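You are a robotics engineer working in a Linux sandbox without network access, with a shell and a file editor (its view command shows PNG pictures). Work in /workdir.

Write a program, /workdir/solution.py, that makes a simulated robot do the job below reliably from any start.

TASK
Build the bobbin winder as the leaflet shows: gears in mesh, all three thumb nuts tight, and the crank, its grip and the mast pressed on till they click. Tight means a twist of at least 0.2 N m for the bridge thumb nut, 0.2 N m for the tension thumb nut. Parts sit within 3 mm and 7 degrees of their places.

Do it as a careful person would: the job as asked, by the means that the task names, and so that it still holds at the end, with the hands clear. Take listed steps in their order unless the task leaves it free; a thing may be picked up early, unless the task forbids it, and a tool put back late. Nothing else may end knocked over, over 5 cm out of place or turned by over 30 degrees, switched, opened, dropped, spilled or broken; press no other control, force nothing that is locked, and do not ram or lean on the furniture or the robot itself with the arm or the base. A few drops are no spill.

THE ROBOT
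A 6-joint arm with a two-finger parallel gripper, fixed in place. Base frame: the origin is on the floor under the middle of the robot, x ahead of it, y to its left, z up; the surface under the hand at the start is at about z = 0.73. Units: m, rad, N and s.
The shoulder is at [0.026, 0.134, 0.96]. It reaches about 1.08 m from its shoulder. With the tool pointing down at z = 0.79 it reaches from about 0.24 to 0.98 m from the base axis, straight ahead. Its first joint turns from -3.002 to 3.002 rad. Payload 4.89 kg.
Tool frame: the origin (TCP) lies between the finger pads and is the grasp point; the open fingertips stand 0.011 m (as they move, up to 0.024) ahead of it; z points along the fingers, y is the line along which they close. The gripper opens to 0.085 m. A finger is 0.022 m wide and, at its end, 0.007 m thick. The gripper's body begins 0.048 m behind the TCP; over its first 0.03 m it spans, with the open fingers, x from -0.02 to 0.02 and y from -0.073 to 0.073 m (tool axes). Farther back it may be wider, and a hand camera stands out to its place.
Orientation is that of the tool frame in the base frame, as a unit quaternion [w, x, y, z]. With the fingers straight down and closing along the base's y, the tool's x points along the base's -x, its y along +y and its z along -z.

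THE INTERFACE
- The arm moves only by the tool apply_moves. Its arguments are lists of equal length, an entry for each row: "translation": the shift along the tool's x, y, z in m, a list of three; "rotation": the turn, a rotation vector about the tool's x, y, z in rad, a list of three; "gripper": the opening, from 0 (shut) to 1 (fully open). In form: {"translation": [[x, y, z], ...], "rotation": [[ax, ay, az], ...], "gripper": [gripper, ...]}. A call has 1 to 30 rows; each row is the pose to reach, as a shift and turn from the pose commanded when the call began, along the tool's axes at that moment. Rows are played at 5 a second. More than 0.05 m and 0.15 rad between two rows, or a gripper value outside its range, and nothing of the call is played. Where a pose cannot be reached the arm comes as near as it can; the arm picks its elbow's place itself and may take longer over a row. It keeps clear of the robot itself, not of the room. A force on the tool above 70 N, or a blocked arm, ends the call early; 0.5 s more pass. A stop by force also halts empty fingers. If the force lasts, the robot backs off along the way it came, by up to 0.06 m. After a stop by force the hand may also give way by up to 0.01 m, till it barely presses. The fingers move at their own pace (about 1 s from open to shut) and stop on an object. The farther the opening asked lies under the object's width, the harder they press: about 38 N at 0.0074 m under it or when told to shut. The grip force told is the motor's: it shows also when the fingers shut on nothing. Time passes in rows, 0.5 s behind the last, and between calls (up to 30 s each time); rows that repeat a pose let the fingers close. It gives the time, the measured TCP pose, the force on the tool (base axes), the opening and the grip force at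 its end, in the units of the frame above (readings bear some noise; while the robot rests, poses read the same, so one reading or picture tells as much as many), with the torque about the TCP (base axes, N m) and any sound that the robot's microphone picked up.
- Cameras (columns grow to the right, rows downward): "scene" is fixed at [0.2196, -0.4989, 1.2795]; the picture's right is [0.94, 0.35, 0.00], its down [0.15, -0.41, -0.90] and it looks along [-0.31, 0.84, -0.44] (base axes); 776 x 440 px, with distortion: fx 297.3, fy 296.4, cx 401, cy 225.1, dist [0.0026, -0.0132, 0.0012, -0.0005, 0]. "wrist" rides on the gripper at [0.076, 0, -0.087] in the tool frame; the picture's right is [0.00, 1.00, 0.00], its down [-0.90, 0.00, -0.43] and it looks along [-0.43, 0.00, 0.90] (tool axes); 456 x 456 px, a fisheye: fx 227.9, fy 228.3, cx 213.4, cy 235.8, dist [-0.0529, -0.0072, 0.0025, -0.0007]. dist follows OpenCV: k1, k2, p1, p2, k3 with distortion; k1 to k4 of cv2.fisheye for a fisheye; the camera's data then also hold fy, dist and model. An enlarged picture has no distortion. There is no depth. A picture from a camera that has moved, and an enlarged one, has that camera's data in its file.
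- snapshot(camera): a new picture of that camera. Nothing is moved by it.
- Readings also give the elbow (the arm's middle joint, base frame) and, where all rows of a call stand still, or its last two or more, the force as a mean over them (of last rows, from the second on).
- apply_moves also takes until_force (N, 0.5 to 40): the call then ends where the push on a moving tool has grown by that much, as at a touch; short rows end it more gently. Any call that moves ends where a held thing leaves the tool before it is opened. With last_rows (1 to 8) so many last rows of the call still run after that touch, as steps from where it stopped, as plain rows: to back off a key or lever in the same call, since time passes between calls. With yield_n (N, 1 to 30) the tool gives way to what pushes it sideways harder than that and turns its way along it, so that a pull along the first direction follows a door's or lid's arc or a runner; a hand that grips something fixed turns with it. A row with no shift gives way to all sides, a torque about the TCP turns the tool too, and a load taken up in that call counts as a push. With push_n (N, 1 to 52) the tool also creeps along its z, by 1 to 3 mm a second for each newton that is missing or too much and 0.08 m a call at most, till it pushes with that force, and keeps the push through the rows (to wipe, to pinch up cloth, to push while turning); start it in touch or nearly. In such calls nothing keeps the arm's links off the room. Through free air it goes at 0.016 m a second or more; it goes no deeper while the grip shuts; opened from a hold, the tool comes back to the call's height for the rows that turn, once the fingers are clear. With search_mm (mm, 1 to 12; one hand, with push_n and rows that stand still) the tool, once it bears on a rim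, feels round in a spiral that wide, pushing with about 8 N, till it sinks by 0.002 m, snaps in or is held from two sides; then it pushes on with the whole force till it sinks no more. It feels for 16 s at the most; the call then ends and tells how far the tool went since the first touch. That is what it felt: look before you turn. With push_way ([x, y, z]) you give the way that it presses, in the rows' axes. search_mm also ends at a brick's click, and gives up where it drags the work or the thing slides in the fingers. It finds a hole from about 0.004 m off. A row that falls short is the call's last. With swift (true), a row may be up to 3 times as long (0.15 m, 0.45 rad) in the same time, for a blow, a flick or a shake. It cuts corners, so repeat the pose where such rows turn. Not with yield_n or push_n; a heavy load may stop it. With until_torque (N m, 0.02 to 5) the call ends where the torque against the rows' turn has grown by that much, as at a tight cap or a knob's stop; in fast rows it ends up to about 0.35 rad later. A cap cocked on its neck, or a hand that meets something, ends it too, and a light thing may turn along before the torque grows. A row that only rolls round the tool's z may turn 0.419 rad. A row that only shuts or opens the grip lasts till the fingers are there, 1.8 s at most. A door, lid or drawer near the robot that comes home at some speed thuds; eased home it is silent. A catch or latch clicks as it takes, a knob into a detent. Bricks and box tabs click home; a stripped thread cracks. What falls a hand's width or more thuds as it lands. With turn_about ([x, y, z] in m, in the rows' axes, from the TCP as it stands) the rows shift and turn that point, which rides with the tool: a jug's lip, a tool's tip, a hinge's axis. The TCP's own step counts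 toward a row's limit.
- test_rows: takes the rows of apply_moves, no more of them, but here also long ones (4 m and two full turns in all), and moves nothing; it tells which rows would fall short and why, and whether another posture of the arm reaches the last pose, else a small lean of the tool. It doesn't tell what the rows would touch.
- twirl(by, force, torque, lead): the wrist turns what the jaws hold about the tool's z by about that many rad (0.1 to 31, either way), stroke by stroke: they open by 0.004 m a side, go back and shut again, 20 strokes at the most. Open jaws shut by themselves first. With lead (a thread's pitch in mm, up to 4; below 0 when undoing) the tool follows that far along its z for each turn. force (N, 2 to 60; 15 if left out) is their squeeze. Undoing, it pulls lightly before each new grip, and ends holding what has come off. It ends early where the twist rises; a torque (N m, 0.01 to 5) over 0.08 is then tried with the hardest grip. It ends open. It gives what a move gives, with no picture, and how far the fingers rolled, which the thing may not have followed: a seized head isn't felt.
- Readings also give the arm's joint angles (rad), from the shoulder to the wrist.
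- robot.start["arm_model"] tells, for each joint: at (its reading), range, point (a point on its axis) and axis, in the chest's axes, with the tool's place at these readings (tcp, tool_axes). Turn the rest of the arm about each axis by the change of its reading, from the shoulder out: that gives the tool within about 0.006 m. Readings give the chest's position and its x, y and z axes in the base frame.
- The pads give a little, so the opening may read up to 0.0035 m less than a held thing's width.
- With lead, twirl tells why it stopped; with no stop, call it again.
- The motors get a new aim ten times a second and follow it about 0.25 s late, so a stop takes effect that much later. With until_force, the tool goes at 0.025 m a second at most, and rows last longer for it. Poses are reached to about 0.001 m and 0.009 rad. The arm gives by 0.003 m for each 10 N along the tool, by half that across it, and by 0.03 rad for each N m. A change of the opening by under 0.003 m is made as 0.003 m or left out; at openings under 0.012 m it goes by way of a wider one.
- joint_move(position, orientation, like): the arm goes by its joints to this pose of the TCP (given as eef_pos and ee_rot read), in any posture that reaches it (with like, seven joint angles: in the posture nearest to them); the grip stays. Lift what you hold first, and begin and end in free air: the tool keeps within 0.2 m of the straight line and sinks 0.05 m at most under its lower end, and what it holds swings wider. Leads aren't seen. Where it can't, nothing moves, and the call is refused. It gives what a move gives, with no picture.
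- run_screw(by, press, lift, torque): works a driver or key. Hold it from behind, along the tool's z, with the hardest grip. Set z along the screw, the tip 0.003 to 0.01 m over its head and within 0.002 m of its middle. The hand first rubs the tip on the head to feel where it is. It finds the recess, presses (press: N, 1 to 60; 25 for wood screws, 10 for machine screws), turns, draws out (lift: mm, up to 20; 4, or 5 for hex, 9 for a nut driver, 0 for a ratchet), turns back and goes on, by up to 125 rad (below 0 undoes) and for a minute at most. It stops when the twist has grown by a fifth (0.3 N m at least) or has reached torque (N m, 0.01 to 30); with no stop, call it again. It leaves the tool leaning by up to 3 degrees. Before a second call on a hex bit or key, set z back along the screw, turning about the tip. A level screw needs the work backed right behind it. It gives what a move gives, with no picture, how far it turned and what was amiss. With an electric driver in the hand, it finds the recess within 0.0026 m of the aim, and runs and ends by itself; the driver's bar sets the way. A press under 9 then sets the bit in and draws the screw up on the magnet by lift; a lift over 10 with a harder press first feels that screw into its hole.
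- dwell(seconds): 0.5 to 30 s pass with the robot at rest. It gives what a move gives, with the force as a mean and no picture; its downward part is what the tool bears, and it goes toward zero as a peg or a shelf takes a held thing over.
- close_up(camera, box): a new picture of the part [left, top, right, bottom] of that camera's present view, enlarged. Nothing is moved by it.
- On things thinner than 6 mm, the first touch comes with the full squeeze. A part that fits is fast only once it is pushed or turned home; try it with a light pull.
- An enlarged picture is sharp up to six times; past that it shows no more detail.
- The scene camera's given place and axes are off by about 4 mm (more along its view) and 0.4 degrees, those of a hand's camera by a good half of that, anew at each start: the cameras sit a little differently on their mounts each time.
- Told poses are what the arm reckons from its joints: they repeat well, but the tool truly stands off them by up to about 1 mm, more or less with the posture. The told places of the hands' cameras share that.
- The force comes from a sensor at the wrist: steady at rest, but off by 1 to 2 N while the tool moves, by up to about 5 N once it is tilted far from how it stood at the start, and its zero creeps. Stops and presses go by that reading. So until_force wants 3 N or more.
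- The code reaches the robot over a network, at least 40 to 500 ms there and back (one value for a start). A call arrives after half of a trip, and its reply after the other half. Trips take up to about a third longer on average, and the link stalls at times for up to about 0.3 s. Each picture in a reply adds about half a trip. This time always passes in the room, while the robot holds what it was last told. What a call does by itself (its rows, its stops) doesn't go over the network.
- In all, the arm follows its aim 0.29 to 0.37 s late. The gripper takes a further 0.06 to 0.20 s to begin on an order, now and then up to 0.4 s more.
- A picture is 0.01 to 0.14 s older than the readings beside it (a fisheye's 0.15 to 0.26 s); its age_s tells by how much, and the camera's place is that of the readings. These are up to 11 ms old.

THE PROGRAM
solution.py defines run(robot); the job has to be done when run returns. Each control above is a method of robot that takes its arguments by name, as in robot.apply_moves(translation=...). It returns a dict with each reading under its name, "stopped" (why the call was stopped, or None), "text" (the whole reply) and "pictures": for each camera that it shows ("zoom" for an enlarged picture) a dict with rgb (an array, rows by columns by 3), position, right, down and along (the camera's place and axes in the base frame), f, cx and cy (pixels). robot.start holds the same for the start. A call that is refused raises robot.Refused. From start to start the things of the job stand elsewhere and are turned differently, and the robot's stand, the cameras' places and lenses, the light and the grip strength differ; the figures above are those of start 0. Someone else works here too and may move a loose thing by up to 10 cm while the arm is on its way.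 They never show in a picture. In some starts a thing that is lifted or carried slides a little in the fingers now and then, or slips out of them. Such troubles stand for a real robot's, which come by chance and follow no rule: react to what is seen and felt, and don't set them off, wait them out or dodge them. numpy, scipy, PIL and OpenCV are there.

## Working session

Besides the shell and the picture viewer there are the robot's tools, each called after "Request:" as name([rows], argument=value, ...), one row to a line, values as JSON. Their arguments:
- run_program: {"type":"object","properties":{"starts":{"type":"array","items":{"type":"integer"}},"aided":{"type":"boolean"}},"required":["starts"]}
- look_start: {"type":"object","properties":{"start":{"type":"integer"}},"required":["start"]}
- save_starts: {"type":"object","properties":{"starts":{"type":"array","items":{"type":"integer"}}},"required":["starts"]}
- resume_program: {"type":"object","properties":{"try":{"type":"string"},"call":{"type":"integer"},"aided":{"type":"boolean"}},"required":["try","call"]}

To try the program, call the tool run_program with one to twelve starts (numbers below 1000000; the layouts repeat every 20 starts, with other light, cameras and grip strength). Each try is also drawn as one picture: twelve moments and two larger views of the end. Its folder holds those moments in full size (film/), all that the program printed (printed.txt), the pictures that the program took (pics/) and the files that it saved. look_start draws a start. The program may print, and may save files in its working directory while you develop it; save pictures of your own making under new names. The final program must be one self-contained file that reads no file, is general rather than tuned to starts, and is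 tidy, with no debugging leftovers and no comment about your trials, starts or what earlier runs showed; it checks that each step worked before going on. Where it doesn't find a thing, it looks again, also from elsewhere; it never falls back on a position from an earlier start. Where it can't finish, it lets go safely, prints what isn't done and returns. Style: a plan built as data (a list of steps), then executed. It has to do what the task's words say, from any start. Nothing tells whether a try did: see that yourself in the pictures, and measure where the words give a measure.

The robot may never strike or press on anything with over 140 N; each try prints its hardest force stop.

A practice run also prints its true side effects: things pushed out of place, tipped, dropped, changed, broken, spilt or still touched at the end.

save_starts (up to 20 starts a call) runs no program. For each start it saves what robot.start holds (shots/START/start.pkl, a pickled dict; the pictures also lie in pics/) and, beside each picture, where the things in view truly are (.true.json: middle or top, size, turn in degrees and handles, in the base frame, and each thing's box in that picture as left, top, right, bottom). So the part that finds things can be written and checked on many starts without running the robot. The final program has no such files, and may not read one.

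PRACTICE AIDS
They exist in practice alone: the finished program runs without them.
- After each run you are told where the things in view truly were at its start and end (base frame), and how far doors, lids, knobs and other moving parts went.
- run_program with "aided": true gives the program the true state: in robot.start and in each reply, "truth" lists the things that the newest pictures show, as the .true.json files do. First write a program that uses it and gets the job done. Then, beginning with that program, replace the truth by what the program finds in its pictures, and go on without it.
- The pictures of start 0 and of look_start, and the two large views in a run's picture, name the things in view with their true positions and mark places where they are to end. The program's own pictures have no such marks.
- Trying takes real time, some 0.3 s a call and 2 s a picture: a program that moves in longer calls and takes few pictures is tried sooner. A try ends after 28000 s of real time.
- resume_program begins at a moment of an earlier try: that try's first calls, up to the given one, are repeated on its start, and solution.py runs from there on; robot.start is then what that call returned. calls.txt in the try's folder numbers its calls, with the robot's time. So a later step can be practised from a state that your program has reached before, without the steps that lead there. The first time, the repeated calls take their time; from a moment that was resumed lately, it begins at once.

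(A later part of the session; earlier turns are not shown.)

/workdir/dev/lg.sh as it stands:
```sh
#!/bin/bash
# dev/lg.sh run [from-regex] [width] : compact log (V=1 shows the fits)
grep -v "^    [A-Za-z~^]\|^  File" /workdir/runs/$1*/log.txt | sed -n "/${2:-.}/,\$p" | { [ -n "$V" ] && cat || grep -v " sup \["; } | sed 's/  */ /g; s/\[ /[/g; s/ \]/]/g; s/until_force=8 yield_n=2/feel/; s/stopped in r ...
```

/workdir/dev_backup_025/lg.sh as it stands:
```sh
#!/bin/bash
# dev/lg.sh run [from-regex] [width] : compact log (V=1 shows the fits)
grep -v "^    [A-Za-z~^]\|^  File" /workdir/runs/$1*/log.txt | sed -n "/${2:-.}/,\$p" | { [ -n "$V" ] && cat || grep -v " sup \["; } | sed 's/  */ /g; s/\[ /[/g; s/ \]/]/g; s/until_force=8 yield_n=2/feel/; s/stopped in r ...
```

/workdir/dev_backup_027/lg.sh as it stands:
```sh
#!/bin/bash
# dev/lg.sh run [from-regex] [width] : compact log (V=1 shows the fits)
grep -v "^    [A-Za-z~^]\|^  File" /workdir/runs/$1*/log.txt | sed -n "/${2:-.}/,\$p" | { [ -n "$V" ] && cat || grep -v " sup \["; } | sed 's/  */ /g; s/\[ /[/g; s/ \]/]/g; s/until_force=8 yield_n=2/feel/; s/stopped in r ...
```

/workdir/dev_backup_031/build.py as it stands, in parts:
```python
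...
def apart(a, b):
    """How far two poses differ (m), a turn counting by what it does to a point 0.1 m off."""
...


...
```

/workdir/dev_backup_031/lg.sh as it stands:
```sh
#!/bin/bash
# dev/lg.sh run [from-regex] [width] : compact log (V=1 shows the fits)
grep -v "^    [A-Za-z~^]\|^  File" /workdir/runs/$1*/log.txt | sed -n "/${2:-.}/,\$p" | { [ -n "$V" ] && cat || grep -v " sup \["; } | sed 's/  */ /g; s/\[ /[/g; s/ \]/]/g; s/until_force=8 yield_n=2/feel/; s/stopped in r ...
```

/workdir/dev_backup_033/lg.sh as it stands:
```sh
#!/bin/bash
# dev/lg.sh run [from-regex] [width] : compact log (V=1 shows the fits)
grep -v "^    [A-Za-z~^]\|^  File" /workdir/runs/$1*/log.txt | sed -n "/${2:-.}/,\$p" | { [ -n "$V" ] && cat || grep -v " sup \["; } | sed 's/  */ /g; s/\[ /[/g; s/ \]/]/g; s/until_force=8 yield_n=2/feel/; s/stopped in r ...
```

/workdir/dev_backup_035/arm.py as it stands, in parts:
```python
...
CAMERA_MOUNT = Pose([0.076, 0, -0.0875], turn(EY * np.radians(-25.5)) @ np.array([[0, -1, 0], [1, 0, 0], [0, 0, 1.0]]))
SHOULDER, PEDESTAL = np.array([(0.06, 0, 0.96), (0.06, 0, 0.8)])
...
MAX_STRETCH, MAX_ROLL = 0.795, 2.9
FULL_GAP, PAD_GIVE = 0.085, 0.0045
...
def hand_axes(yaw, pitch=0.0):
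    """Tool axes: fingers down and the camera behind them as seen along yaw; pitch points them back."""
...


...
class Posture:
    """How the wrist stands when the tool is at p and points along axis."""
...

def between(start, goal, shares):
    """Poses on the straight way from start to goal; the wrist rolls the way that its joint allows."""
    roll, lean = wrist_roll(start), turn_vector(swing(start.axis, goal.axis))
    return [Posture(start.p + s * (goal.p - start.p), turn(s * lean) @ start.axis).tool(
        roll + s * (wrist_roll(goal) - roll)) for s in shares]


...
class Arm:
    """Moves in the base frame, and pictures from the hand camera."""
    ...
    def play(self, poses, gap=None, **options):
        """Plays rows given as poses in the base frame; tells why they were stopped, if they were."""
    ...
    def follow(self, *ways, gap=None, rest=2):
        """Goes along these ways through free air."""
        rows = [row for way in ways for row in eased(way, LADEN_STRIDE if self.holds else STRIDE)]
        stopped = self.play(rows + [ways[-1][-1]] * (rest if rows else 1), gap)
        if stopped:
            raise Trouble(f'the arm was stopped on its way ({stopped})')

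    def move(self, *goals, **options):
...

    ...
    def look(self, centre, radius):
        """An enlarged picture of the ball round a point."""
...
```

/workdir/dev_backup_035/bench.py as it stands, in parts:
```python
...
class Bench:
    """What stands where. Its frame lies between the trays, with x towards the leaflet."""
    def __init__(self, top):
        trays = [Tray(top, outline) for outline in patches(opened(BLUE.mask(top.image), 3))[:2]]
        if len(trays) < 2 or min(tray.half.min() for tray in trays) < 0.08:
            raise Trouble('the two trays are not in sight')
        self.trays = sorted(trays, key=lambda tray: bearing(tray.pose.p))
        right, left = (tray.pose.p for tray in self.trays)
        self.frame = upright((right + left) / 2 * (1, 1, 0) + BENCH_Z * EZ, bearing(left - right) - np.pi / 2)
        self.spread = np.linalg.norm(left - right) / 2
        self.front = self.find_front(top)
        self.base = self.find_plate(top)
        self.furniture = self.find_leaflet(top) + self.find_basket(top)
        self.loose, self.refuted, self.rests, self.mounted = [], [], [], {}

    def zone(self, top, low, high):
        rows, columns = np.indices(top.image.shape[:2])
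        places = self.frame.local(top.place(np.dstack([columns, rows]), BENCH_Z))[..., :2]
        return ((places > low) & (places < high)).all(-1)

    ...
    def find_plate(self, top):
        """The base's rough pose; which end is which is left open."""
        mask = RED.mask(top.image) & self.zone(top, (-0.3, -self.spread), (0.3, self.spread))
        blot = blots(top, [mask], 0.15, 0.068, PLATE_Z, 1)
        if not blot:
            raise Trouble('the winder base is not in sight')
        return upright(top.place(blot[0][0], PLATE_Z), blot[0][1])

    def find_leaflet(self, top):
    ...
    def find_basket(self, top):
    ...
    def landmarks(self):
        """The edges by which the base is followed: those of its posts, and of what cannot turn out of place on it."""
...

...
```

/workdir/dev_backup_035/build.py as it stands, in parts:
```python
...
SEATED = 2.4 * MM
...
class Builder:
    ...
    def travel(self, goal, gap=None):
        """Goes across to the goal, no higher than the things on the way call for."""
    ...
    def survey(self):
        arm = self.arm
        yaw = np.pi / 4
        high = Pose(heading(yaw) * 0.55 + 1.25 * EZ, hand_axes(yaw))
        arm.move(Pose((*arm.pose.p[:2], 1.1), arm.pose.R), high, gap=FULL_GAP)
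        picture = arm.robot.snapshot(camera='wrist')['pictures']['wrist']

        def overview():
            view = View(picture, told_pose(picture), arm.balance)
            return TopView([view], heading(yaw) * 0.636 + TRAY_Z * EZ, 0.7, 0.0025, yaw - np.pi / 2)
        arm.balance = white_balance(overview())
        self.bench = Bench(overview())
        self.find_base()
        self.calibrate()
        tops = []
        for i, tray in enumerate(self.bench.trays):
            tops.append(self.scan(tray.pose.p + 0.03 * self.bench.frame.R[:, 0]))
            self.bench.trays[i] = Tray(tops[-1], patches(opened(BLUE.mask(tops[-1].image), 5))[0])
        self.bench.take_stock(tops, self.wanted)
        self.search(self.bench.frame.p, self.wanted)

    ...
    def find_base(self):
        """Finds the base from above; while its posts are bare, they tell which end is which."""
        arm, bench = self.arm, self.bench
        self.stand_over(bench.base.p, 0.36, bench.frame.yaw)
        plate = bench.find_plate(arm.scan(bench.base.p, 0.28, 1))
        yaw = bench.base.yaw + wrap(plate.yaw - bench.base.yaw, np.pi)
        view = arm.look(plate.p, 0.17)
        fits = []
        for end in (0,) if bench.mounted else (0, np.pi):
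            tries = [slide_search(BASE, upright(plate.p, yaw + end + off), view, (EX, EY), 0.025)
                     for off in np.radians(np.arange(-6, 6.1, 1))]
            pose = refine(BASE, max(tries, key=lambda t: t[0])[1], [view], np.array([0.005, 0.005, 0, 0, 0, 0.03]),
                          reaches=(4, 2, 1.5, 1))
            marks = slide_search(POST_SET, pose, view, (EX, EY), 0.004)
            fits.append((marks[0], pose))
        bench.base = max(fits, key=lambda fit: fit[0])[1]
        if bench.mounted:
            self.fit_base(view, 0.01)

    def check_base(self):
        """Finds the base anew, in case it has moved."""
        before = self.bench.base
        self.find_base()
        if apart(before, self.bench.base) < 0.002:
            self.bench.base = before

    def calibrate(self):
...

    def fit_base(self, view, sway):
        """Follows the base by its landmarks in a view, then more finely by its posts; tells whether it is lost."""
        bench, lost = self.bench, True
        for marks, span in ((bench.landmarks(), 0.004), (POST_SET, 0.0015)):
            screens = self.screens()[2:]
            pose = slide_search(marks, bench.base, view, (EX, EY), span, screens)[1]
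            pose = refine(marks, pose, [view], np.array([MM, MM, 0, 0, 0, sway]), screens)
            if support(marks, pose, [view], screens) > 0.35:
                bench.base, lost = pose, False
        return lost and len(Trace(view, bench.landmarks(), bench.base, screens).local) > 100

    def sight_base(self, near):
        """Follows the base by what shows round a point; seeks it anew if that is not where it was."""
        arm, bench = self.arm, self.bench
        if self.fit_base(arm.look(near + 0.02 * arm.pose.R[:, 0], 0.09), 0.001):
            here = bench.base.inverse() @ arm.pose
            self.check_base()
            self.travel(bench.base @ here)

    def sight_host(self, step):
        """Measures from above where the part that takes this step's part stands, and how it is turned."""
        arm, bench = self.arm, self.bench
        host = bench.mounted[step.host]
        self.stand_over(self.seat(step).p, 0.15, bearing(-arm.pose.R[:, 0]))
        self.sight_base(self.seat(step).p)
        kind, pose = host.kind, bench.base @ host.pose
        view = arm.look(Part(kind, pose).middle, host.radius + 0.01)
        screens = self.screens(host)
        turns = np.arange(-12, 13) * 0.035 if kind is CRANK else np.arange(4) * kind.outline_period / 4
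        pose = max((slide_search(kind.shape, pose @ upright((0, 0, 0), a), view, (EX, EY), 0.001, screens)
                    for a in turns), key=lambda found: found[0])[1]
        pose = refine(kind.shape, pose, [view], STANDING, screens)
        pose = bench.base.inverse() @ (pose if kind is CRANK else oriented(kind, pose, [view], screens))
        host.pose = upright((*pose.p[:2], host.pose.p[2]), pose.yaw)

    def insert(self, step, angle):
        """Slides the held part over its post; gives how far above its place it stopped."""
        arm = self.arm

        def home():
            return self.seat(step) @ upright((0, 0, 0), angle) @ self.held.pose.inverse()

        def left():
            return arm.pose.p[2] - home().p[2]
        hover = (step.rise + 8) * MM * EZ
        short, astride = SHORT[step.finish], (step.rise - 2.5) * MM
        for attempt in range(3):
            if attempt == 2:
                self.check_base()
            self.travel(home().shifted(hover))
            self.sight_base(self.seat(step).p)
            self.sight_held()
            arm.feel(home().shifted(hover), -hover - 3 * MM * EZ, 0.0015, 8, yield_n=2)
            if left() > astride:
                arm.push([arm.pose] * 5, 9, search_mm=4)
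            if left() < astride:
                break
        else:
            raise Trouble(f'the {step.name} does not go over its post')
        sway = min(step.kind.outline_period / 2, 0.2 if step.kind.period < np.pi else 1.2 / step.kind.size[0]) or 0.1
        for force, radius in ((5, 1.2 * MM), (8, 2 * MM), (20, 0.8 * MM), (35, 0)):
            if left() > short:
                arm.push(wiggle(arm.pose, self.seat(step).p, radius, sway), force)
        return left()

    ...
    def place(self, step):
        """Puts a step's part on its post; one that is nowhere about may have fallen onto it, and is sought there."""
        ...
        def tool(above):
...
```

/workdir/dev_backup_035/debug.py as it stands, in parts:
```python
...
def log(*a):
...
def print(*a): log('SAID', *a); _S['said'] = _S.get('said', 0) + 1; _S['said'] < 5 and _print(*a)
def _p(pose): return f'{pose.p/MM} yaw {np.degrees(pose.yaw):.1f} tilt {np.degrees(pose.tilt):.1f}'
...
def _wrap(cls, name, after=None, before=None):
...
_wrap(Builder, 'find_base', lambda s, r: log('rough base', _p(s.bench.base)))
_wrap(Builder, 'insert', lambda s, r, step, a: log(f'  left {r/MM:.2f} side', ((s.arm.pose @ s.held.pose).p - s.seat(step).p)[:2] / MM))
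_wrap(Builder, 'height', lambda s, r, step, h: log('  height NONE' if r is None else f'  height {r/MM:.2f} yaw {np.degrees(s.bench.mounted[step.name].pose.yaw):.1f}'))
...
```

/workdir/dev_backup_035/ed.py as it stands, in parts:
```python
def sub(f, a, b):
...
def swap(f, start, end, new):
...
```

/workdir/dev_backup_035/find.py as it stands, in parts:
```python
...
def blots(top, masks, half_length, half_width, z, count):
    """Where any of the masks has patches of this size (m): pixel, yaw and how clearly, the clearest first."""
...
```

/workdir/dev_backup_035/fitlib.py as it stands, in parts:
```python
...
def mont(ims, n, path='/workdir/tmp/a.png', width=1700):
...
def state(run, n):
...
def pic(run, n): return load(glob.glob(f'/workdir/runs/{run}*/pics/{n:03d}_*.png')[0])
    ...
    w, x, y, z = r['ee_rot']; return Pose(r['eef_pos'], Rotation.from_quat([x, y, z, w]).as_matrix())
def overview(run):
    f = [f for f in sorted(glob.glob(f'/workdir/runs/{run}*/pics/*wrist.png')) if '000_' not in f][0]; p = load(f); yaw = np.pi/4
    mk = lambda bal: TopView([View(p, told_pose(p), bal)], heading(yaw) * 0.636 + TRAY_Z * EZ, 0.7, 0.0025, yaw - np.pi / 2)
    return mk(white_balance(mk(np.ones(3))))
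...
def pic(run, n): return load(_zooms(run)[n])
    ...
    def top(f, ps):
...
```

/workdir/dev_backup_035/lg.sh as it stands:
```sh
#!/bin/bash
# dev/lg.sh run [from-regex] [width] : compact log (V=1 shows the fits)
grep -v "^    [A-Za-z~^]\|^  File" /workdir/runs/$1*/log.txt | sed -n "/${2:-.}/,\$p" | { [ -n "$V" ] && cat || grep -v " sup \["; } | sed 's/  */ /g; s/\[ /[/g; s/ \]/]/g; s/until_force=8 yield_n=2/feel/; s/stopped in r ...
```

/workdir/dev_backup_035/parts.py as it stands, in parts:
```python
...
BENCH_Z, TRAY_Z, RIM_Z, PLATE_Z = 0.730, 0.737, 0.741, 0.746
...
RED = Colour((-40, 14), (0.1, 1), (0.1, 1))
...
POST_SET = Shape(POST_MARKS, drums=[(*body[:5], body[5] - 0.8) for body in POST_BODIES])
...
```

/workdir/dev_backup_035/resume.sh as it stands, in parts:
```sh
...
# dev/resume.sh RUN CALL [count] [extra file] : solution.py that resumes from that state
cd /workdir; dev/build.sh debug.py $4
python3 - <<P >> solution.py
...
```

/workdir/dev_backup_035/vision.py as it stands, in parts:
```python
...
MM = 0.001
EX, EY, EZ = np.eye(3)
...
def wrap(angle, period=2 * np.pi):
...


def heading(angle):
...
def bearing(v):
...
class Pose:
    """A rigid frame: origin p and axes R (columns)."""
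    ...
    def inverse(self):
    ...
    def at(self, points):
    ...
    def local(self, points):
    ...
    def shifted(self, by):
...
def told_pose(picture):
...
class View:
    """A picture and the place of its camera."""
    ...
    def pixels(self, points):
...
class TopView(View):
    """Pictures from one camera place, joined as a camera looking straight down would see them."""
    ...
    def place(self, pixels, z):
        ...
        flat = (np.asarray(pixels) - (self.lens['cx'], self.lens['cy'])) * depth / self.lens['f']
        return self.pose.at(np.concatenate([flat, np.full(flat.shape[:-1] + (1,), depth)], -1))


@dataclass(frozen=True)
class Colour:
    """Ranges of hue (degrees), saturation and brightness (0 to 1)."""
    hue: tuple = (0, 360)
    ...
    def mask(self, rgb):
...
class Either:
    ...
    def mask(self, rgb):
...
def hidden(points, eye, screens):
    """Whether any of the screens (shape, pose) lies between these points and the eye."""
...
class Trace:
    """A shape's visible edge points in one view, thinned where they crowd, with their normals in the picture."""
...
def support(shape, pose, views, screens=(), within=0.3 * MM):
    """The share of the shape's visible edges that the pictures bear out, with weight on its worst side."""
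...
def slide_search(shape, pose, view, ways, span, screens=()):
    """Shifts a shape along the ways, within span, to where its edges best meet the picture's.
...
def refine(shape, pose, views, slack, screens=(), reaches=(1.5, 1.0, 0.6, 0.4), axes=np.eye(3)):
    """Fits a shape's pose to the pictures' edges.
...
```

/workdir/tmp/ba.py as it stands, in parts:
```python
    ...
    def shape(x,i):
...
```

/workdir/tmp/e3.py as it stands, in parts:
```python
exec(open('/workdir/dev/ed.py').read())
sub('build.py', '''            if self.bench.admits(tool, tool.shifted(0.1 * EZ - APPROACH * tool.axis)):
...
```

```bash
cd /workdir && for r in 035_start96 031_start68 031_start74; do echo "## $r"; dev/lg.sh $r '== bobbin' | sed '/== thread mast/,$d' | cut -c1-170; done; grep -h "^  left" runs/03[1345]_*/log.txt | awk '$2<-1' 
```

```text
## 035_start96
== bobbin #377 t=1151.3 real 1678
 host [-13.33 0.01 0.5] yaw -30.0 tilt 0.0
 grasp [184.48 729.73 737.] yaw 2.5 tilt 0.1 sc 0.68 cost 1.09 gap 30 pitch 0 roll -1.74 [0. 0. 26.77]
 measured True [184.55 729.8 737.] yaw 2.5 tilt 0.0 sc 0.92
 #386 t 1167.9 z 763.7 gap 20.5 gf 50.7 F [-0.2 -0.2 0.5] Tz 0.03 
 held [0.25 -0.09 26.9] tilt 0.2 yaw 147.5 sc 0.80
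 held [0.18 -0.05 27.] tilt 0.2 yaw 147.5 sc 0.78
 #392 feel t 1178.6 z 804.3 gap 20.5 gf 50.9 F [0.1 -0.2 0.1] Tz 0.03 STOP: touch 
 #393 push_n=5 t 1185.3 z 802.8 gap 20.5 gf 51.4 F [-1.9 -1.2 4.8] Tz 0.02 
 #395 push_n=8 t 1193.0 z 798.6 gap 20.5 gf 50.5 F [-1.8 -1.5 7.2] Tz 0.03 
 #397 push_n=20 t 1200.8 z 791.7 gap 19.4 gf 51.0 F [-3.5 -3.1 20.4] Tz -0.07 
 left -3.30 side [1.16 0.41]
 #399 t 1203.2 z 791.7 gap 30.2 gf 0.1 F [0.4 0.2 -0.4] Tz 0.03 
 height 0.67 yaw -150.0
## 031_start68
== bobbin #391 t=1403.0 real 2165
 host [-13.61 0.26 0.5] yaw 165.6 tilt 0.0
 grasp [180.44 594.65 737.] yaw 4.5 tilt 0.0 sc 0.90 cost 2.37 gap 30 pitch 0 roll -2.46 [0. 0. 29.77]
 measured True [180.59 594.7 737.] yaw 4.5 tilt 0.0 sc 0.90
 #400 t 1428.5 z 766.8 gap 20.4 gf 49.2 F [0.2 -0.3 0.6] Tz -0.03 
 held [0.36 0.32 29.69] tilt 0.2 yaw 100.6 sc 0.68
 held [0.43 0.32 29.69] tilt 0.2 yaw 100.5 sc 0.70
 #406 feel t 1443.1 z 806.9 gap 20.4 gf 48.8 F [0.2 -0.1 0.3] Tz -0.03 STOP: touch 
 #407 push_n=5 t 1450.4 z 805.9 gap 20.4 gf 49.2 F [-0.7 -0.1 4.7] Tz -0.05 
 #409 push_n=8 t 1459.1 z 801.5 gap 20.4 gf 48.3 F [-0.8 -0.5 7.8] Tz -0.04 
 #411 push_n=20 t 1467.8 z 794.1 gap 19.6 gf 45.6 F [-3.5 1. 20.3] Tz -0.13 
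 left -3.69 side [1.32 0.58]
 #413 t 1471.5 z 793.2 gap 30.4 gf 0.0 F [0.3 0.3 0.3] Tz -0.04 
 height 0.24 yaw 75.0
## 031_start74
== bobbin #470 t=1448.1 real 2276
 host [-13.43 -0. 0.5] yaw 16.4 tilt 0.0
 grasp [123.73 674.28 737.] yaw 0.0 tilt 0.0 sc 0.78 cost 1.16 gap 30 pitch 0 roll -2.85 [0. 0. 26.77]
 measured True [123.86 674.24 737.64] yaw 0.0 tilt 0.4 sc 0.82
 #479 t 1468.5 z 764.0 gap 20.4 gf 37.7 F [0.2 1.6 0.1] Tz 0.0 
 held [0.1 0.14 26.26] tilt 0.4 yaw 89.9 sc 0.80
 held [0.13 0.13 26.26] tilt 0.4 yaw 89.8 sc 0.68
 #485 feel t 1481.9 z 803.9 gap 20.4 gf 37.8 F [-0.3 1.7 0.4] Tz 0.01 STOP: touch 
 #486 push_n=5 t 1488.9 z 802.6 gap 20.4 gf 38.2 F [-0.9 0.9 3.4] Tz -0.02 
 #488 push_n=8 t 1497.3 z 797.4 gap 20.4 gf 37.6 F [-1.6 0.3 5.9] Tz -0.01 
 #490 push_n=20 t 1505.7 z 791.1 gap 19.6 gf 37.3 F [-2.7 -0.9 21.] Tz -0.13 
 left -3.06 side [0.78 0.16]
 #492 t 1509.3 z 791.2 gap 30.8 gf 0.1 F [-0.1 1.6 -1.] Tz -0.01 
 height 0.06 yaw 90.0
  left -3.69 side [1.32 0.58]
  left -3.06 side [0.78 0.16]
  left -2.55 side [0.83 0.28]
  left -2.23 side [ 0.13 -0.03]
  left -2.26 side [1.81 1.16]
  left -1.88 side [-0.47  0.8 ]
  left -1.16 side [0.97 0.24]
  left -3.30 side [1.16 0.41]
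  left -3.11 side [-1.45 -0.49]
  left -3.51 side [-0.18 -0.45]
```

```bash
cd /workdir && cat dev/ed.py dev/build.sh dev/dry.py && cat > tmp/e1.py <<'E'
exec(open('/workdir/dev/ed.py').read())
sub('arm', '''def between(start, goal, shares):''', '''def drawn_in(tool):
    """The tool, brought nearer by as much as it lies beyond the arm's reach."""
    off = Posture(tool.p, tool.axis).forearm - SHOULDER
    excess = np.hypot(*off[:2]) - np.sqrt((MAX_STRETCH + 0.01) ** 2 - off[2] ** 2)
    return tool.shifted(-max(excess, 0) * heading(bearing(off)))


def between(start, goal, shares):''')
sub('arm', '''        stopped = self.play(rows + [ways[-1][-1]] * (rest if rows else 1), gap)''',
 '''        stopped = self.play([drawn_in(row) for row in rows + [ways[-1][-1]] * (rest if rows else 1)], gap)''')
sub('bench', '''        self.base = self.find_plate(top)
        self.furniture = self.find_leaflet(top) + self.find_basket(top)
''', '''        self.furniture = self.find_leaflet(top) + self.find_basket(top)
        self.base = self.find_plate(top)
''')
sub('bench', '''        rows, columns = np.indices(top.image.shape[:2])
        places = self.frame.local(top.place(np.dstack([columns, rows]), BENCH_Z))[..., :2]
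''', '''        places = self.frame.local(top.ground(BENCH_Z))[..., :2]
''')
sub('bench', '''        blot = blots(top, [mask], 0.15''', '''        mask[mask] = ~hidden(top.ground(BENCH_Z)[mask], top.pose.p, self.furniture)
        blot = blots(top, [mask], 0.15''')
sub('vision', '''        return self.pose.at(np.concatenate([flat, np.full(flat.shape[:-1] + (1,), depth)], -1))
''', '''        return self.pose.at(np.concatenate([flat, np.full(flat.shape[:-1] + (1,), depth)], -1))

    def ground(self, z):
        """The points at height z that all its pixels show."""
        return self.place(np.dstack(np.indices(self.image.shape[:2])[::-1]), z)
''')
sub('build', '''hand_axes(yaw))
        arm.move(Pose((*arm.pose.p[:2], 1.1)''', '''hand_axes(yaw, -0.22))
        arm.move(Pose((*arm.pose.p[:2], 1.1)''')
sub('build', '''        """Finds the base from above; while its posts are bare, they tell which end is which."""''',
 '''        """Finds the base from above, and gives that view; while its posts are bare, they tell which end is which."""''')
sub('build', '''        if bench.mounted:
            self.fit_base(view, 0.01)

    def check_base(self):
        """Finds the base anew, in case it has moved."""
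        before = self.bench.base
        self.find_base()
        if apart(before, self.bench.base) < 0.002:
            self.bench.base = before
''', '''        return view

    def check_base(self):
        """Finds the base anew; it counts as moved only to a place that its landmarks bear out."""
        before = self.bench.base
        if not self.fit_base(self.find_base(), 0.01) or apart(before, self.bench.base) < 0.002:
            self.bench.base = before
''')
swap('build', '    def fit_base(self, view, sway):', '    def sight_host(self, step):', '''    def fit_base(self, view, sway):
        """Follows the base by its landmarks in a view, then more finely by its posts; tells whether they were there."""
        bench, found = self.bench, False
        for marks, span in ((bench.landmarks(), 0.004), (POST_SET, 0.0015)):
            screens = self.screens()[2:]
            pose = slide_search(marks, bench.base, view, (EX, EY), span, screens)[1]
            pose = refine(marks, pose, [view], np.array([MM, MM, 0, 0, 0, sway]), screens)
            if support(marks, pose, [view], screens) > 0.35:
                bench.base, found = pose, True
        return found

    def sight_base(self, near):
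        """Follows the base by what shows round a point; seeks it anew if that is not where it was."""
        arm, bench = self.arm, self.bench
        view = arm.look(near + 0.02 * arm.pose.R[:, 0], 0.09)
        if not self.fit_base(view, 0.001) and len(Trace(view, bench.landmarks(), bench.base, self.screens()[2:]).local) > 100:
            here = bench.base.inverse() @ arm.pose
            self.check_base()
            self.travel(bench.base @ here)

''')
sub('build', '''            if left() < astride:
                break''', '''            if -SEATED < left() < astride:
                break''')
E
python3 tmp/e1.py && git diff --stat 2>/dev/null | tail -1; diff <(cat dev_backup_035/build.py) dev/build.py | head -90
```

```text
def sub(f, a, b):
    f = '/workdir/dev/' + f; s = open(f).read(); assert s.count(a) == 1, (f, a, s.count(a)); open(f, 'w').write(s.replace(a, b))
def swap(f, start, end, new):
    f = '/workdir/dev/' + f; s = open(f).read(); assert s.count(start) == 1, (start, s.count(start))
    i = s.index(start); j = s.index(end, i) if end else len(s); open(f, 'w').write(s[:i] + new + s[j:])
#!/bin/bash
# dev/build.sh [extra files] -> solution.py
cd /workdir/dev; cat vision.py parts.py find.py bench.py arm.py build.py "$@" > ../solution.py; python3 -m pyflakes ../solution.py 2>/dev/null | grep -v "imported but\|redefinition"; python3 -c "import runpy; runpy.run_path('/workdir/solution.py')"
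"""dry run of the planning for every step, from a surveyed state"""
exec(open('/workdir/dev/fitlib.py').read())
import time
def dry(run):
    n = min(int(f.split('_')[-1][:-4]) for f in glob.glob(f'/workdir/runs/{run}*/state_*.pkl'))
    b = state(run, n); out = []
    for step in PLAN:
        parts = [p for p in b.bench.loose if p.kind is step.kind]
        if parts:
            part = max(parts, key=lambda p: p.score); t = time.time()
            b.mishaps = np.zeros((0, 3)); part.pose = b.bench.settled(part, part.pose, part.pose.p + 0.2 * EZ)
            g = b.choose_grasp(part, step); b.bench.loose.remove(part)
            if g is None: out.append(f'{step.name}:NONE')
            else:
                square = part.pose.tilt < LEVEL and g.hold.tilt > np.pi - LEVEL
                c, a = b.best_placement(step, g, 0) if square else (0, 0)
                if g.cost > 2.5 or c > 2.5 or not square: out.append(f'{step.name}:{g.cost:.1f}/{c:.1f}/p{180 - np.degrees(g.hold.tilt):.0f}/{time.time()-t:.0f}s')
        else: out.append(f'{step.name}:missing')
        b.bench.mounted[step.name] = Part(step.kind, b.bench.base.inverse() @ b.seat(step))
    print(run, '  '.join(out), flush=True)
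for run in sys.argv[1:]: dry(run)Traceback (most recent call last):
  File "/workdir/tmp/e1.py", line 2, in <module>
    sub('arm', '''def between(start, goal, shares):''', '''def drawn_in(tool):
    ~~~^^^^^^^^^^^^^^^^^^^^^^^^^^^^^^^^^^^^^^^^^^^^^^^^^^^^^^^^^^^^^^^^^^^^^^^
        """The tool, brought nearer by as much as it lies beyond the arm's reach."""
        ^^^^^^^^^^^^^^^^^^^^^^^^^^^^^^^^^^^^^^^^^^^^^^^^^^^^^^^^^^^^^^^^^^^^^^^^^^^^
    ...<4 lines>...
    
    
    def between(start, goal, shares):''')
    ^^^^^^^^^^^^^^^^^^^^^^^^^^^^^^^^^^^^^
  File "<string>", line 2, in sub
FileNotFoundError: [Errno 2] No such file or directory: '/workdir/dev/arm'
```

```bash
cd /workdir && sed -i "s/sub('\(arm\|bench\|vision\|build\)'/sub('\1.py'/; s/swap('build'/swap('build.py'/" tmp/e1.py && python3 tmp/e1.py && diff dev_backup_035/build.py dev/build.py | head -20
cat > dev/over.py <<'E'


def run(robot):
    arm = Arm(robot)
    yaw = np.pi / 4
    high = Pose(heading(yaw) * 0.55 + 1.25 * EZ, hand_axes(yaw, -0.22))
    arm.move(Pose((*arm.pose.p[:2], 1.1), arm.pose.R), high, gap=FULL_GAP)
    arm.robot.snapshot(camera='wrist')
E
dev/build.sh over.py; python3 - <<'E'
exec(open('/workdir/dev/fitlib.py').read())
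print(hand_axes(np.pi/4,-0.22)[:,2])
E
```

```text
241c241
<         high = Pose(heading(yaw) * 0.55 + 1.25 * EZ, hand_axes(yaw))
---
>         high = Pose(heading(yaw) * 0.55 + 1.25 * EZ, hand_axes(yaw, -0.22))
279c279
<         """Finds the base from above; while its posts are bare, they tell which end is which."""
---
>         """Finds the base from above, and gives that view; while its posts are bare, they tell which end is which."""
294,295c294
<         if bench.mounted:
<             self.fit_base(view, 0.01)
---
>         return view
298c297
<         """Finds the base anew, in case it has moved."""
---
>         """Finds the base anew; it counts as moved only to a place that its landmarks bear out."""
300,301c299
<         self.find_base()
<         if apart(before, self.bench.base) < 0.002:
[ 0.15  0.15 -0.98]
```

Request:
run_program(starts=[88,98,83,91])

```text
start 88: the program ran to its end; ended at 5 s after 2 calls; force stops 0; side effects: none; picture: runs/036_start88/film.png
truly, at the start (base frame, m): winder base middle [0.542, 0.369, 0.765], turned -118.0 degrees; large gear middle [0.858, 0.247, 0.762], turned -72.0 degrees; middle gear middle [0.765, 0.225, 0.748], turned -49.0 degrees; spindle gear middle [0.837, 0.138, 0.755], turned -106.0 degrees; bridge spacer middle [0.585, 0.149, 0.737], turned 25.0 degrees; bridge spacer middle [0.753, 0.175, 0.744], turned 49.0 degrees; gear bridge middle [0.713, 0.266, 0.748], turned 41.0 degrees; bare steel bobbin middle [0.18, 0.595, 0.743], turned 164.0 degrees; tension disc middle [0.302, 0.592, 0.747], turned -45.0 degrees; tension disc middle [0.353, 0.541, 0.747], turned -45.0 degrees; tension felt middle [0.251, 0.643, 0.747], turned -45.0 degrees; tension spring middle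 [0.346, 0.762, 0.744], turned -90.0 degrees; cone holder middle [0.308, 0.682, 0.753], turned -45.0 degrees; small thread cone middle [0.536, 0.725, 0.769], turned 44.0 degrees; bridge thumb nut middle [0.785, 0.109, 0.744], turned -49.0 degrees; bridge thumb nut middle [0.187, 0.54, 0.74], turned -154.0 degrees
truly, at the end (base frame, m): winder base middle [0.542, 0.369, 0.765], turned -118.0 degrees; large gear middle [0.858, 0.247, 0.762], turned -72.0 degrees; middle gear middle [0.765, 0.225, 0.748], turned -49.0 degrees; spindle gear middle [0.837, 0.138, 0.755], turned -106.0 degrees; bridge spacer middle [0.585, 0.149, 0.737], turned 25.0 degrees; bridge spacer middle [0.753, 0.175, 0.744], turned 49.0 degrees; gear bridge middle [0.713, 0.266, 0.748], turned 41.0 degrees; bare steel bobbin middle [0.18, 0.595, 0.743], turned 164.0 degrees; tension disc middle [0.302, 0.592, 0.747], turned -45.0 degrees; tension disc middle [0.353, 0.541, 0.747], turned -45.0 degrees; tension felt middle [0.251, 0.643, 0.747], turned -45.0 degrees; tension spring middle [0.346, 0.762, 0.744], turned -90.0 degrees; cone holder middle [0.308, 0.682, 0.753], turned -45.0 degrees; small thread cone middle [0.536, 0.725, 0.769], turned 44.0 degrees; bridge thumb nut middle [0.785, 0.109, 0.744], turned -49.0 degrees; bridge thumb nut middle [0.187, 0.54, 0.74], turned -154.0 degrees

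start 98: the program ran to its end; ended at 4 s after 2 calls; force stops 0; side effects: none; picture: runs/036_start98/film.png
truly, at the start (base frame, m): winder base middle [0.371, 0.453, 0.765], turned 63.0 degrees; large gear middle [0.676, 0.274, 0.762], turned -37.0 degrees; middle gear middle [0.442, 0.229, 0.741], turned 64.0 degrees; spindle gear middle [0.709, 0.203, 0.755], turned -179.0 degrees; bridge spacer middle [0.575, 0.11, 0.744], turned -147.0 degrees; bridge spacer middle [0.483, 0.14, 0.744], turned 122.0 degrees; gear bridge middle [0.547, 0.249, 0.748], turned 53.0 degrees; bare steel bobbin middle [0.185, 0.796, 0.736], turned -34.0 degrees; tension disc middle [0.161, 0.592, 0.747], turned -45.0 degrees; tension disc middle [0.211, 0.541, 0.747], turned -45.0 degrees; tension felt middle [0.11, 0.643, 0.747], turned -45.0 degrees; tension spring middle [0.205, 0.652, 0.744], turned 158.0 degrees; cone holder middle [0.08, 0.595, 0.753], turned -135.0 degrees; small thread cone middle [0.286, 0.792, 0.769], turned -27.0 degrees; bridge thumb nut middle [0.597, 0.051, 0.744], turned -140.0 degrees; bridge thumb nut middle [0.151, 0.488, 0.744], turned 101.0 degrees
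truly, at the end (base frame, m): winder base middle [0.371, 0.453, 0.765], turned 63.0 degrees; large gear middle [0.676, 0.274, 0.762], turned -37.0 degrees; middle gear middle [0.442, 0.229, 0.741], turned 64.0 degrees; spindle gear middle [0.709, 0.203, 0.755], turned -179.0 degrees; bridge spacer middle [0.575, 0.11, 0.744], turned -147.0 degrees; bridge spacer middle [0.483, 0.14, 0.744], turned 122.0 degrees; gear bridge middle [0.547, 0.249, 0.748], turned 53.0 degrees; bare steel bobbin middle [0.185, 0.796, 0.736], turned -34.0 degrees; tension disc middle [0.161, 0.592, 0.747], turned -45.0 degrees; tension disc middle [0.211, 0.541, 0.747], turned -45.0 degrees; tension felt middle [0.11, 0.643, 0.747], turned -45.0 degrees; cone holder middle [0.08, 0.595, 0.753], turned -135.0 degrees; small thread cone middle [0.286, 0.792, 0.769], turned -27.0 degrees; bridge thumb nut middle [0.597, 0.051, 0.744], turned -140.0 degrees; bridge thumb nut middle [0.151, 0.488, 0.744], turned 101.0 degrees; winder crank middle [0.596, 0.224, 0.75], turned -130.0 degrees

start 83: the program ran to its end; ended at 4 s after 2 calls; force stops 0; side effects: none; picture: runs/036_start83/film.png
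truly, at the start (base frame, m): winder base middle [0.376, 0.397, 0.765], turned 145.0 degrees; large gear middle [0.705, 0.238, 0.762], turned -63.0 degrees; middle gear middle [0.606, 0.215, 0.748], turned -42.0 degrees; spindle gear middle [0.654, 0.172, 0.755], turned -42.0 degrees; bridge spacer middle [0.558, 0.175, 0.744], turned -42.0 degrees; bridge spacer middle [0.6, 0.138, 0.744], turned -42.0 degrees; gear bridge middle [0.549, 0.25, 0.748], turned 48.0 degrees; bare steel bobbin middle [0.03, 0.594, 0.743], turned -115.0 degrees; tension disc middle [0.161, 0.592, 0.747], turned -45.0 degrees; tension disc middle [0.211, 0.541, 0.747], turned -45.0 degrees; tension felt middle [0.11, 0.643, 0.747], turned -45.0 degrees; tension spring middle [0.186, 0.786, 0.737], turned 91.0 degrees; cone holder middle [0.196, 0.651, 0.753], turned -94.0 degrees; small thread cone middle [0.325, 0.752, 0.769], turned -1.0 degrees; bridge thumb nut middle [0.602, 0.067, 0.744], turned 75.0 degrees; bridge thumb nut middle [0.113, 0.556, 0.744], turned 112.0 degrees
truly, at the end (base frame, m): winder base middle [0.376, 0.397, 0.765], turned 145.0 degrees; large gear middle [0.705, 0.238, 0.762], turned -63.0 degrees; middle gear middle [0.606, 0.215, 0.748], turned -42.0 degrees; spindle gear middle [0.654, 0.172, 0.755], turned -42.0 degrees; bridge spacer middle [0.558, 0.175, 0.744], turned -42.0 degrees; bridge spacer middle [0.6, 0.138, 0.744], turned -42.0 degrees; gear bridge middle [0.549, 0.25, 0.748], turned 48.0 degrees; bare steel bobbin middle [0.03, 0.594, 0.743], turned -115.0 degrees; tension disc middle [0.161, 0.592, 0.747], turned -45.0 degrees; tension disc middle [0.211, 0.541, 0.747], turned -45.0 degrees; tension felt middle [0.11, 0.643,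 0.747], turned -45.0 degrees; tension spring middle [0.186, 0.786, 0.737], turned 91.0 degrees; cone holder middle [0.196, 0.651, 0.753], turned -94.0 degrees; small thread cone middle [0.325, 0.752, 0.769], turned -1.0 degrees; bridge thumb nut middle [0.602, 0.067, 0.744], turned 75.0 degrees; bridge thumb nut middle [0.113, 0.556, 0.744], turned 112.0 degrees

start 91: the program ran to its end; ended at 4 s after 2 calls; force stops 0; side effects: none; picture: runs/036_start91/film.png
truly, at the start (base frame, m): winder base middle [0.311, 0.415, 0.765], turned -136.0 degrees; large gear middle [0.662, 0.221, 0.762], turned -45.0 degrees; middle gear middle [0.602, 0.145, 0.748], turned 130.0 degrees; spindle gear middle [0.724, 0.166, 0.755], turned -37.0 degrees; bridge spacer middle [0.438, 0.219, 0.737], turned 92.0 degrees; bridge spacer middle [0.529, 0.155, 0.744], turned 18.0 degrees; gear bridge middle [0.53, 0.213, 0.748], turned 45.0 degrees; bare steel bobbin middle [0.091, 0.476, 0.743], turned -73.0 degrees; tension disc middle [0.125, 0.556, 0.747], turned -45.0 degrees; tension disc middle [0.176, 0.506, 0.747], turned -45.0 degrees; tension felt middle [0.074, 0.607, 0.747], turned -45.0 degrees; tension spring middle [0.193, 0.607, 0.744], turned 4.0 degrees; cone holder middle [0.164, 0.677, 0.753], turned -148.0 degrees; small thread cone middle [0.288, 0.757, 0.769], turned -110.0 degrees; bridge thumb nut middle [0.627, 0.098, 0.744], turned -111.0 degrees; bridge thumb nut middle [0.113, 0.443, 0.744], turned 42.0 degrees
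truly, at the end (base frame, m): winder base middle [0.311, 0.415, 0.765], turned -136.0 degrees; large gear middle [0.662, 0.221, 0.762], turned -45.0 degrees; middle gear middle [0.602, 0.145, 0.748], turned 130.0 degrees; spindle gear middle [0.724, 0.166, 0.755], turned -37.0 degrees; bridge spacer middle [0.438, 0.219, 0.737], turned 92.0 degrees; bridge spacer middle [0.529, 0.155, 0.744], turned 18.0 degrees; gear bridge middle [0.53, 0.213, 0.748], turned 45.0 degrees; bare steel bobbin middle [0.091, 0.476, 0.743], turned -73.0 degrees; tension disc middle [0.125, 0.556, 0.747], turned -45.0 degrees; tension disc middle [0.176, 0.506, 0.747], turned -45.0 degrees; tension felt middle [0.074, 0.607, 0.747], turned -45.0 degrees; tension spring middle [0.193, 0.607, 0.744], turned 4.0 degrees; cone holder middle [0.164, 0.677, 0.753], turned -148.0 degrees; small thread cone middle [0.288, 0.757, 0.769], turned -110.0 degrees; bridge thumb nut middle [0.627, 0.098, 0.744], turned -111.0 degrees; bridge thumb nut middle [0.113, 0.443, 0.744], turned 42.0 degrees
```

```bash
cd /workdir && sed -i 's/^def overview(run):/def overview(run):  # first wrist snapshot/' dev/fitlib.py && cat > dev/furn.py <<'E'
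"""dev/furn.py RUN... : furniture models drawn on the overviews"""
exec(open('/workdir/dev/fitlib.py').read())
ims=[]
for run in sys.argv[1:]:
    top=overview(run); B=Bench(top)
    im=top.image.clip(0,255).astype('u1')[...,::-1].copy()
    for s,p in B.furniture:
        lo,hi=s.blocks[0]
        c=[(0,lo[1],0),(0,hi[1],0),(0,hi[1],hi[2]),(0,lo[1],hi[2])] if hi[2]>.3 else [(lo[0],lo[1],.03),(hi[0],lo[1],.03),(hi[0],hi[1],.03),(lo[0],hi[1],.03)]
        cv2.polylines(im,[top.pixels(p.at(np.array(c))).round().astype('i4')],True,(255,0,255),1)
    for c in [B.front.at([(0,-.6,0),(0,.6,0)]), B.base.at([(-.15,-.068,0),(.15,-.068,0),(.15,.068,0),(-.15,.068,0)])]:
        cv2.polylines(im,[top.pixels(c).round().astype('i4')],True,(0,255,255),1)
    print(run,len(B.furniture),'half',B.furniture[0][0].blocks[0][1][1]/MM,'foot',B.frame.local(B.furniture[0][1].p),'yaw %.1f'%np.degrees(B.furniture[0][1].yaw-B.frame.yaw),'front',B.frame.local(B.front.p)[0].round(3),'base',B.base.p[:2], 'trays', [t.half for t in B.trays])
    ims.append(im[40:400])
mont(ims,2 if len(ims)<5 else 3)
E
python3 dev/furn.py 036_start88 036_start98 036_start83 036_start91
```

```text
036_start88 2 half 211.25901442307688 foot [ 0.19 -0.04  0.  ] yaw -0.8 front -0.202 base [0.54 0.37] trays [array([0.15, 0.11]), array([0.15, 0.1 ])]
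036_start98 2 half 211.2637622570101 foot [ 0.2  -0.02  0.  ] yaw 0.6 front -0.197 base [0.38 0.46] trays [array([0.15, 0.11]), array([0.15, 0.1 ])]
036_start83 2 half 212.83401938529812 foot [ 0.2  -0.08  0.  ] yaw 4.2 front -0.194 base [0.38 0.4 ] trays [array([0.15, 0.11]), array([0.15, 0.1 ])]
036_start91 2 half 215.87788802189638 foot [ 0.2 -0.   0. ] yaw 7.3 front -0.197 base [0.31 0.41] trays [array([0.15, 0.11]), array([0.15, 0.1 ])]
```

View /workdir/tmp/a.png

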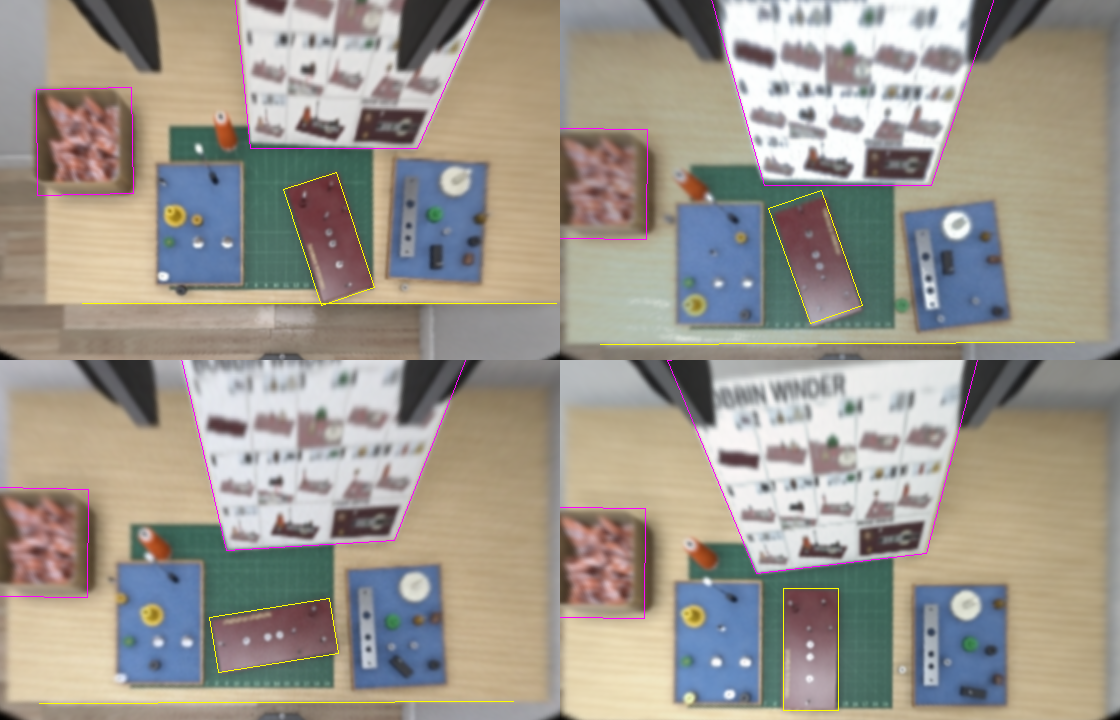

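```bash
cd /workdir && cat > tmp/t4.py <<'E'
exec(open('/workdir/dev/fitlib.py').read())
def test(run, n0, n):
    b=state(run,n0); p=pic(run,n)
    v=View(p,told_pose(p)@b.arm.mount_error,b.arm.balance)
    yaw=bearing(-(told_pose(p)@CAMERA_MOUNT.inverse()).R[:,0])
    top=TopView([v],b.bench.base.p,0.28,0.28/228,yaw)
    pl=b.bench.find_plate(top); print(run,pl.p,np.degrees(wrap(pl.yaw-b.bench.base.yaw,np.pi)),b.bench.base.p)
    m=RED.mask(top.image)
    return [top.image.clip(0,255).astype('u1')[...,::-1], np.dstack([m*255]*3).astype('u1')]
mont(test('035_start98',304,333),2)
E
python3 tmp/t4.py
```

```text
035_start98 [0.37 0.46 0.75] 0.9073283830329422 [0.37 0.46 0.75]
```

```bash
cd /workdir && python3 - <<'E'
exec(open('/workdir/dev/ed.py').read())
sub('debug.py', "_wrap(Builder, 'insert',", "_wrap(Builder, 'check_base', lambda s, r: log('checked base', _p(s.bench.base)))\n_wrap(Builder, 'insert',")
E
dev/build.sh debug.py; mkdir -p dev_backup_037; cp dev/*.py dev_backup_037/; df -h /workdir | tail -1
```

```text
/dev/vda        252G   18G   64G  22% /
```

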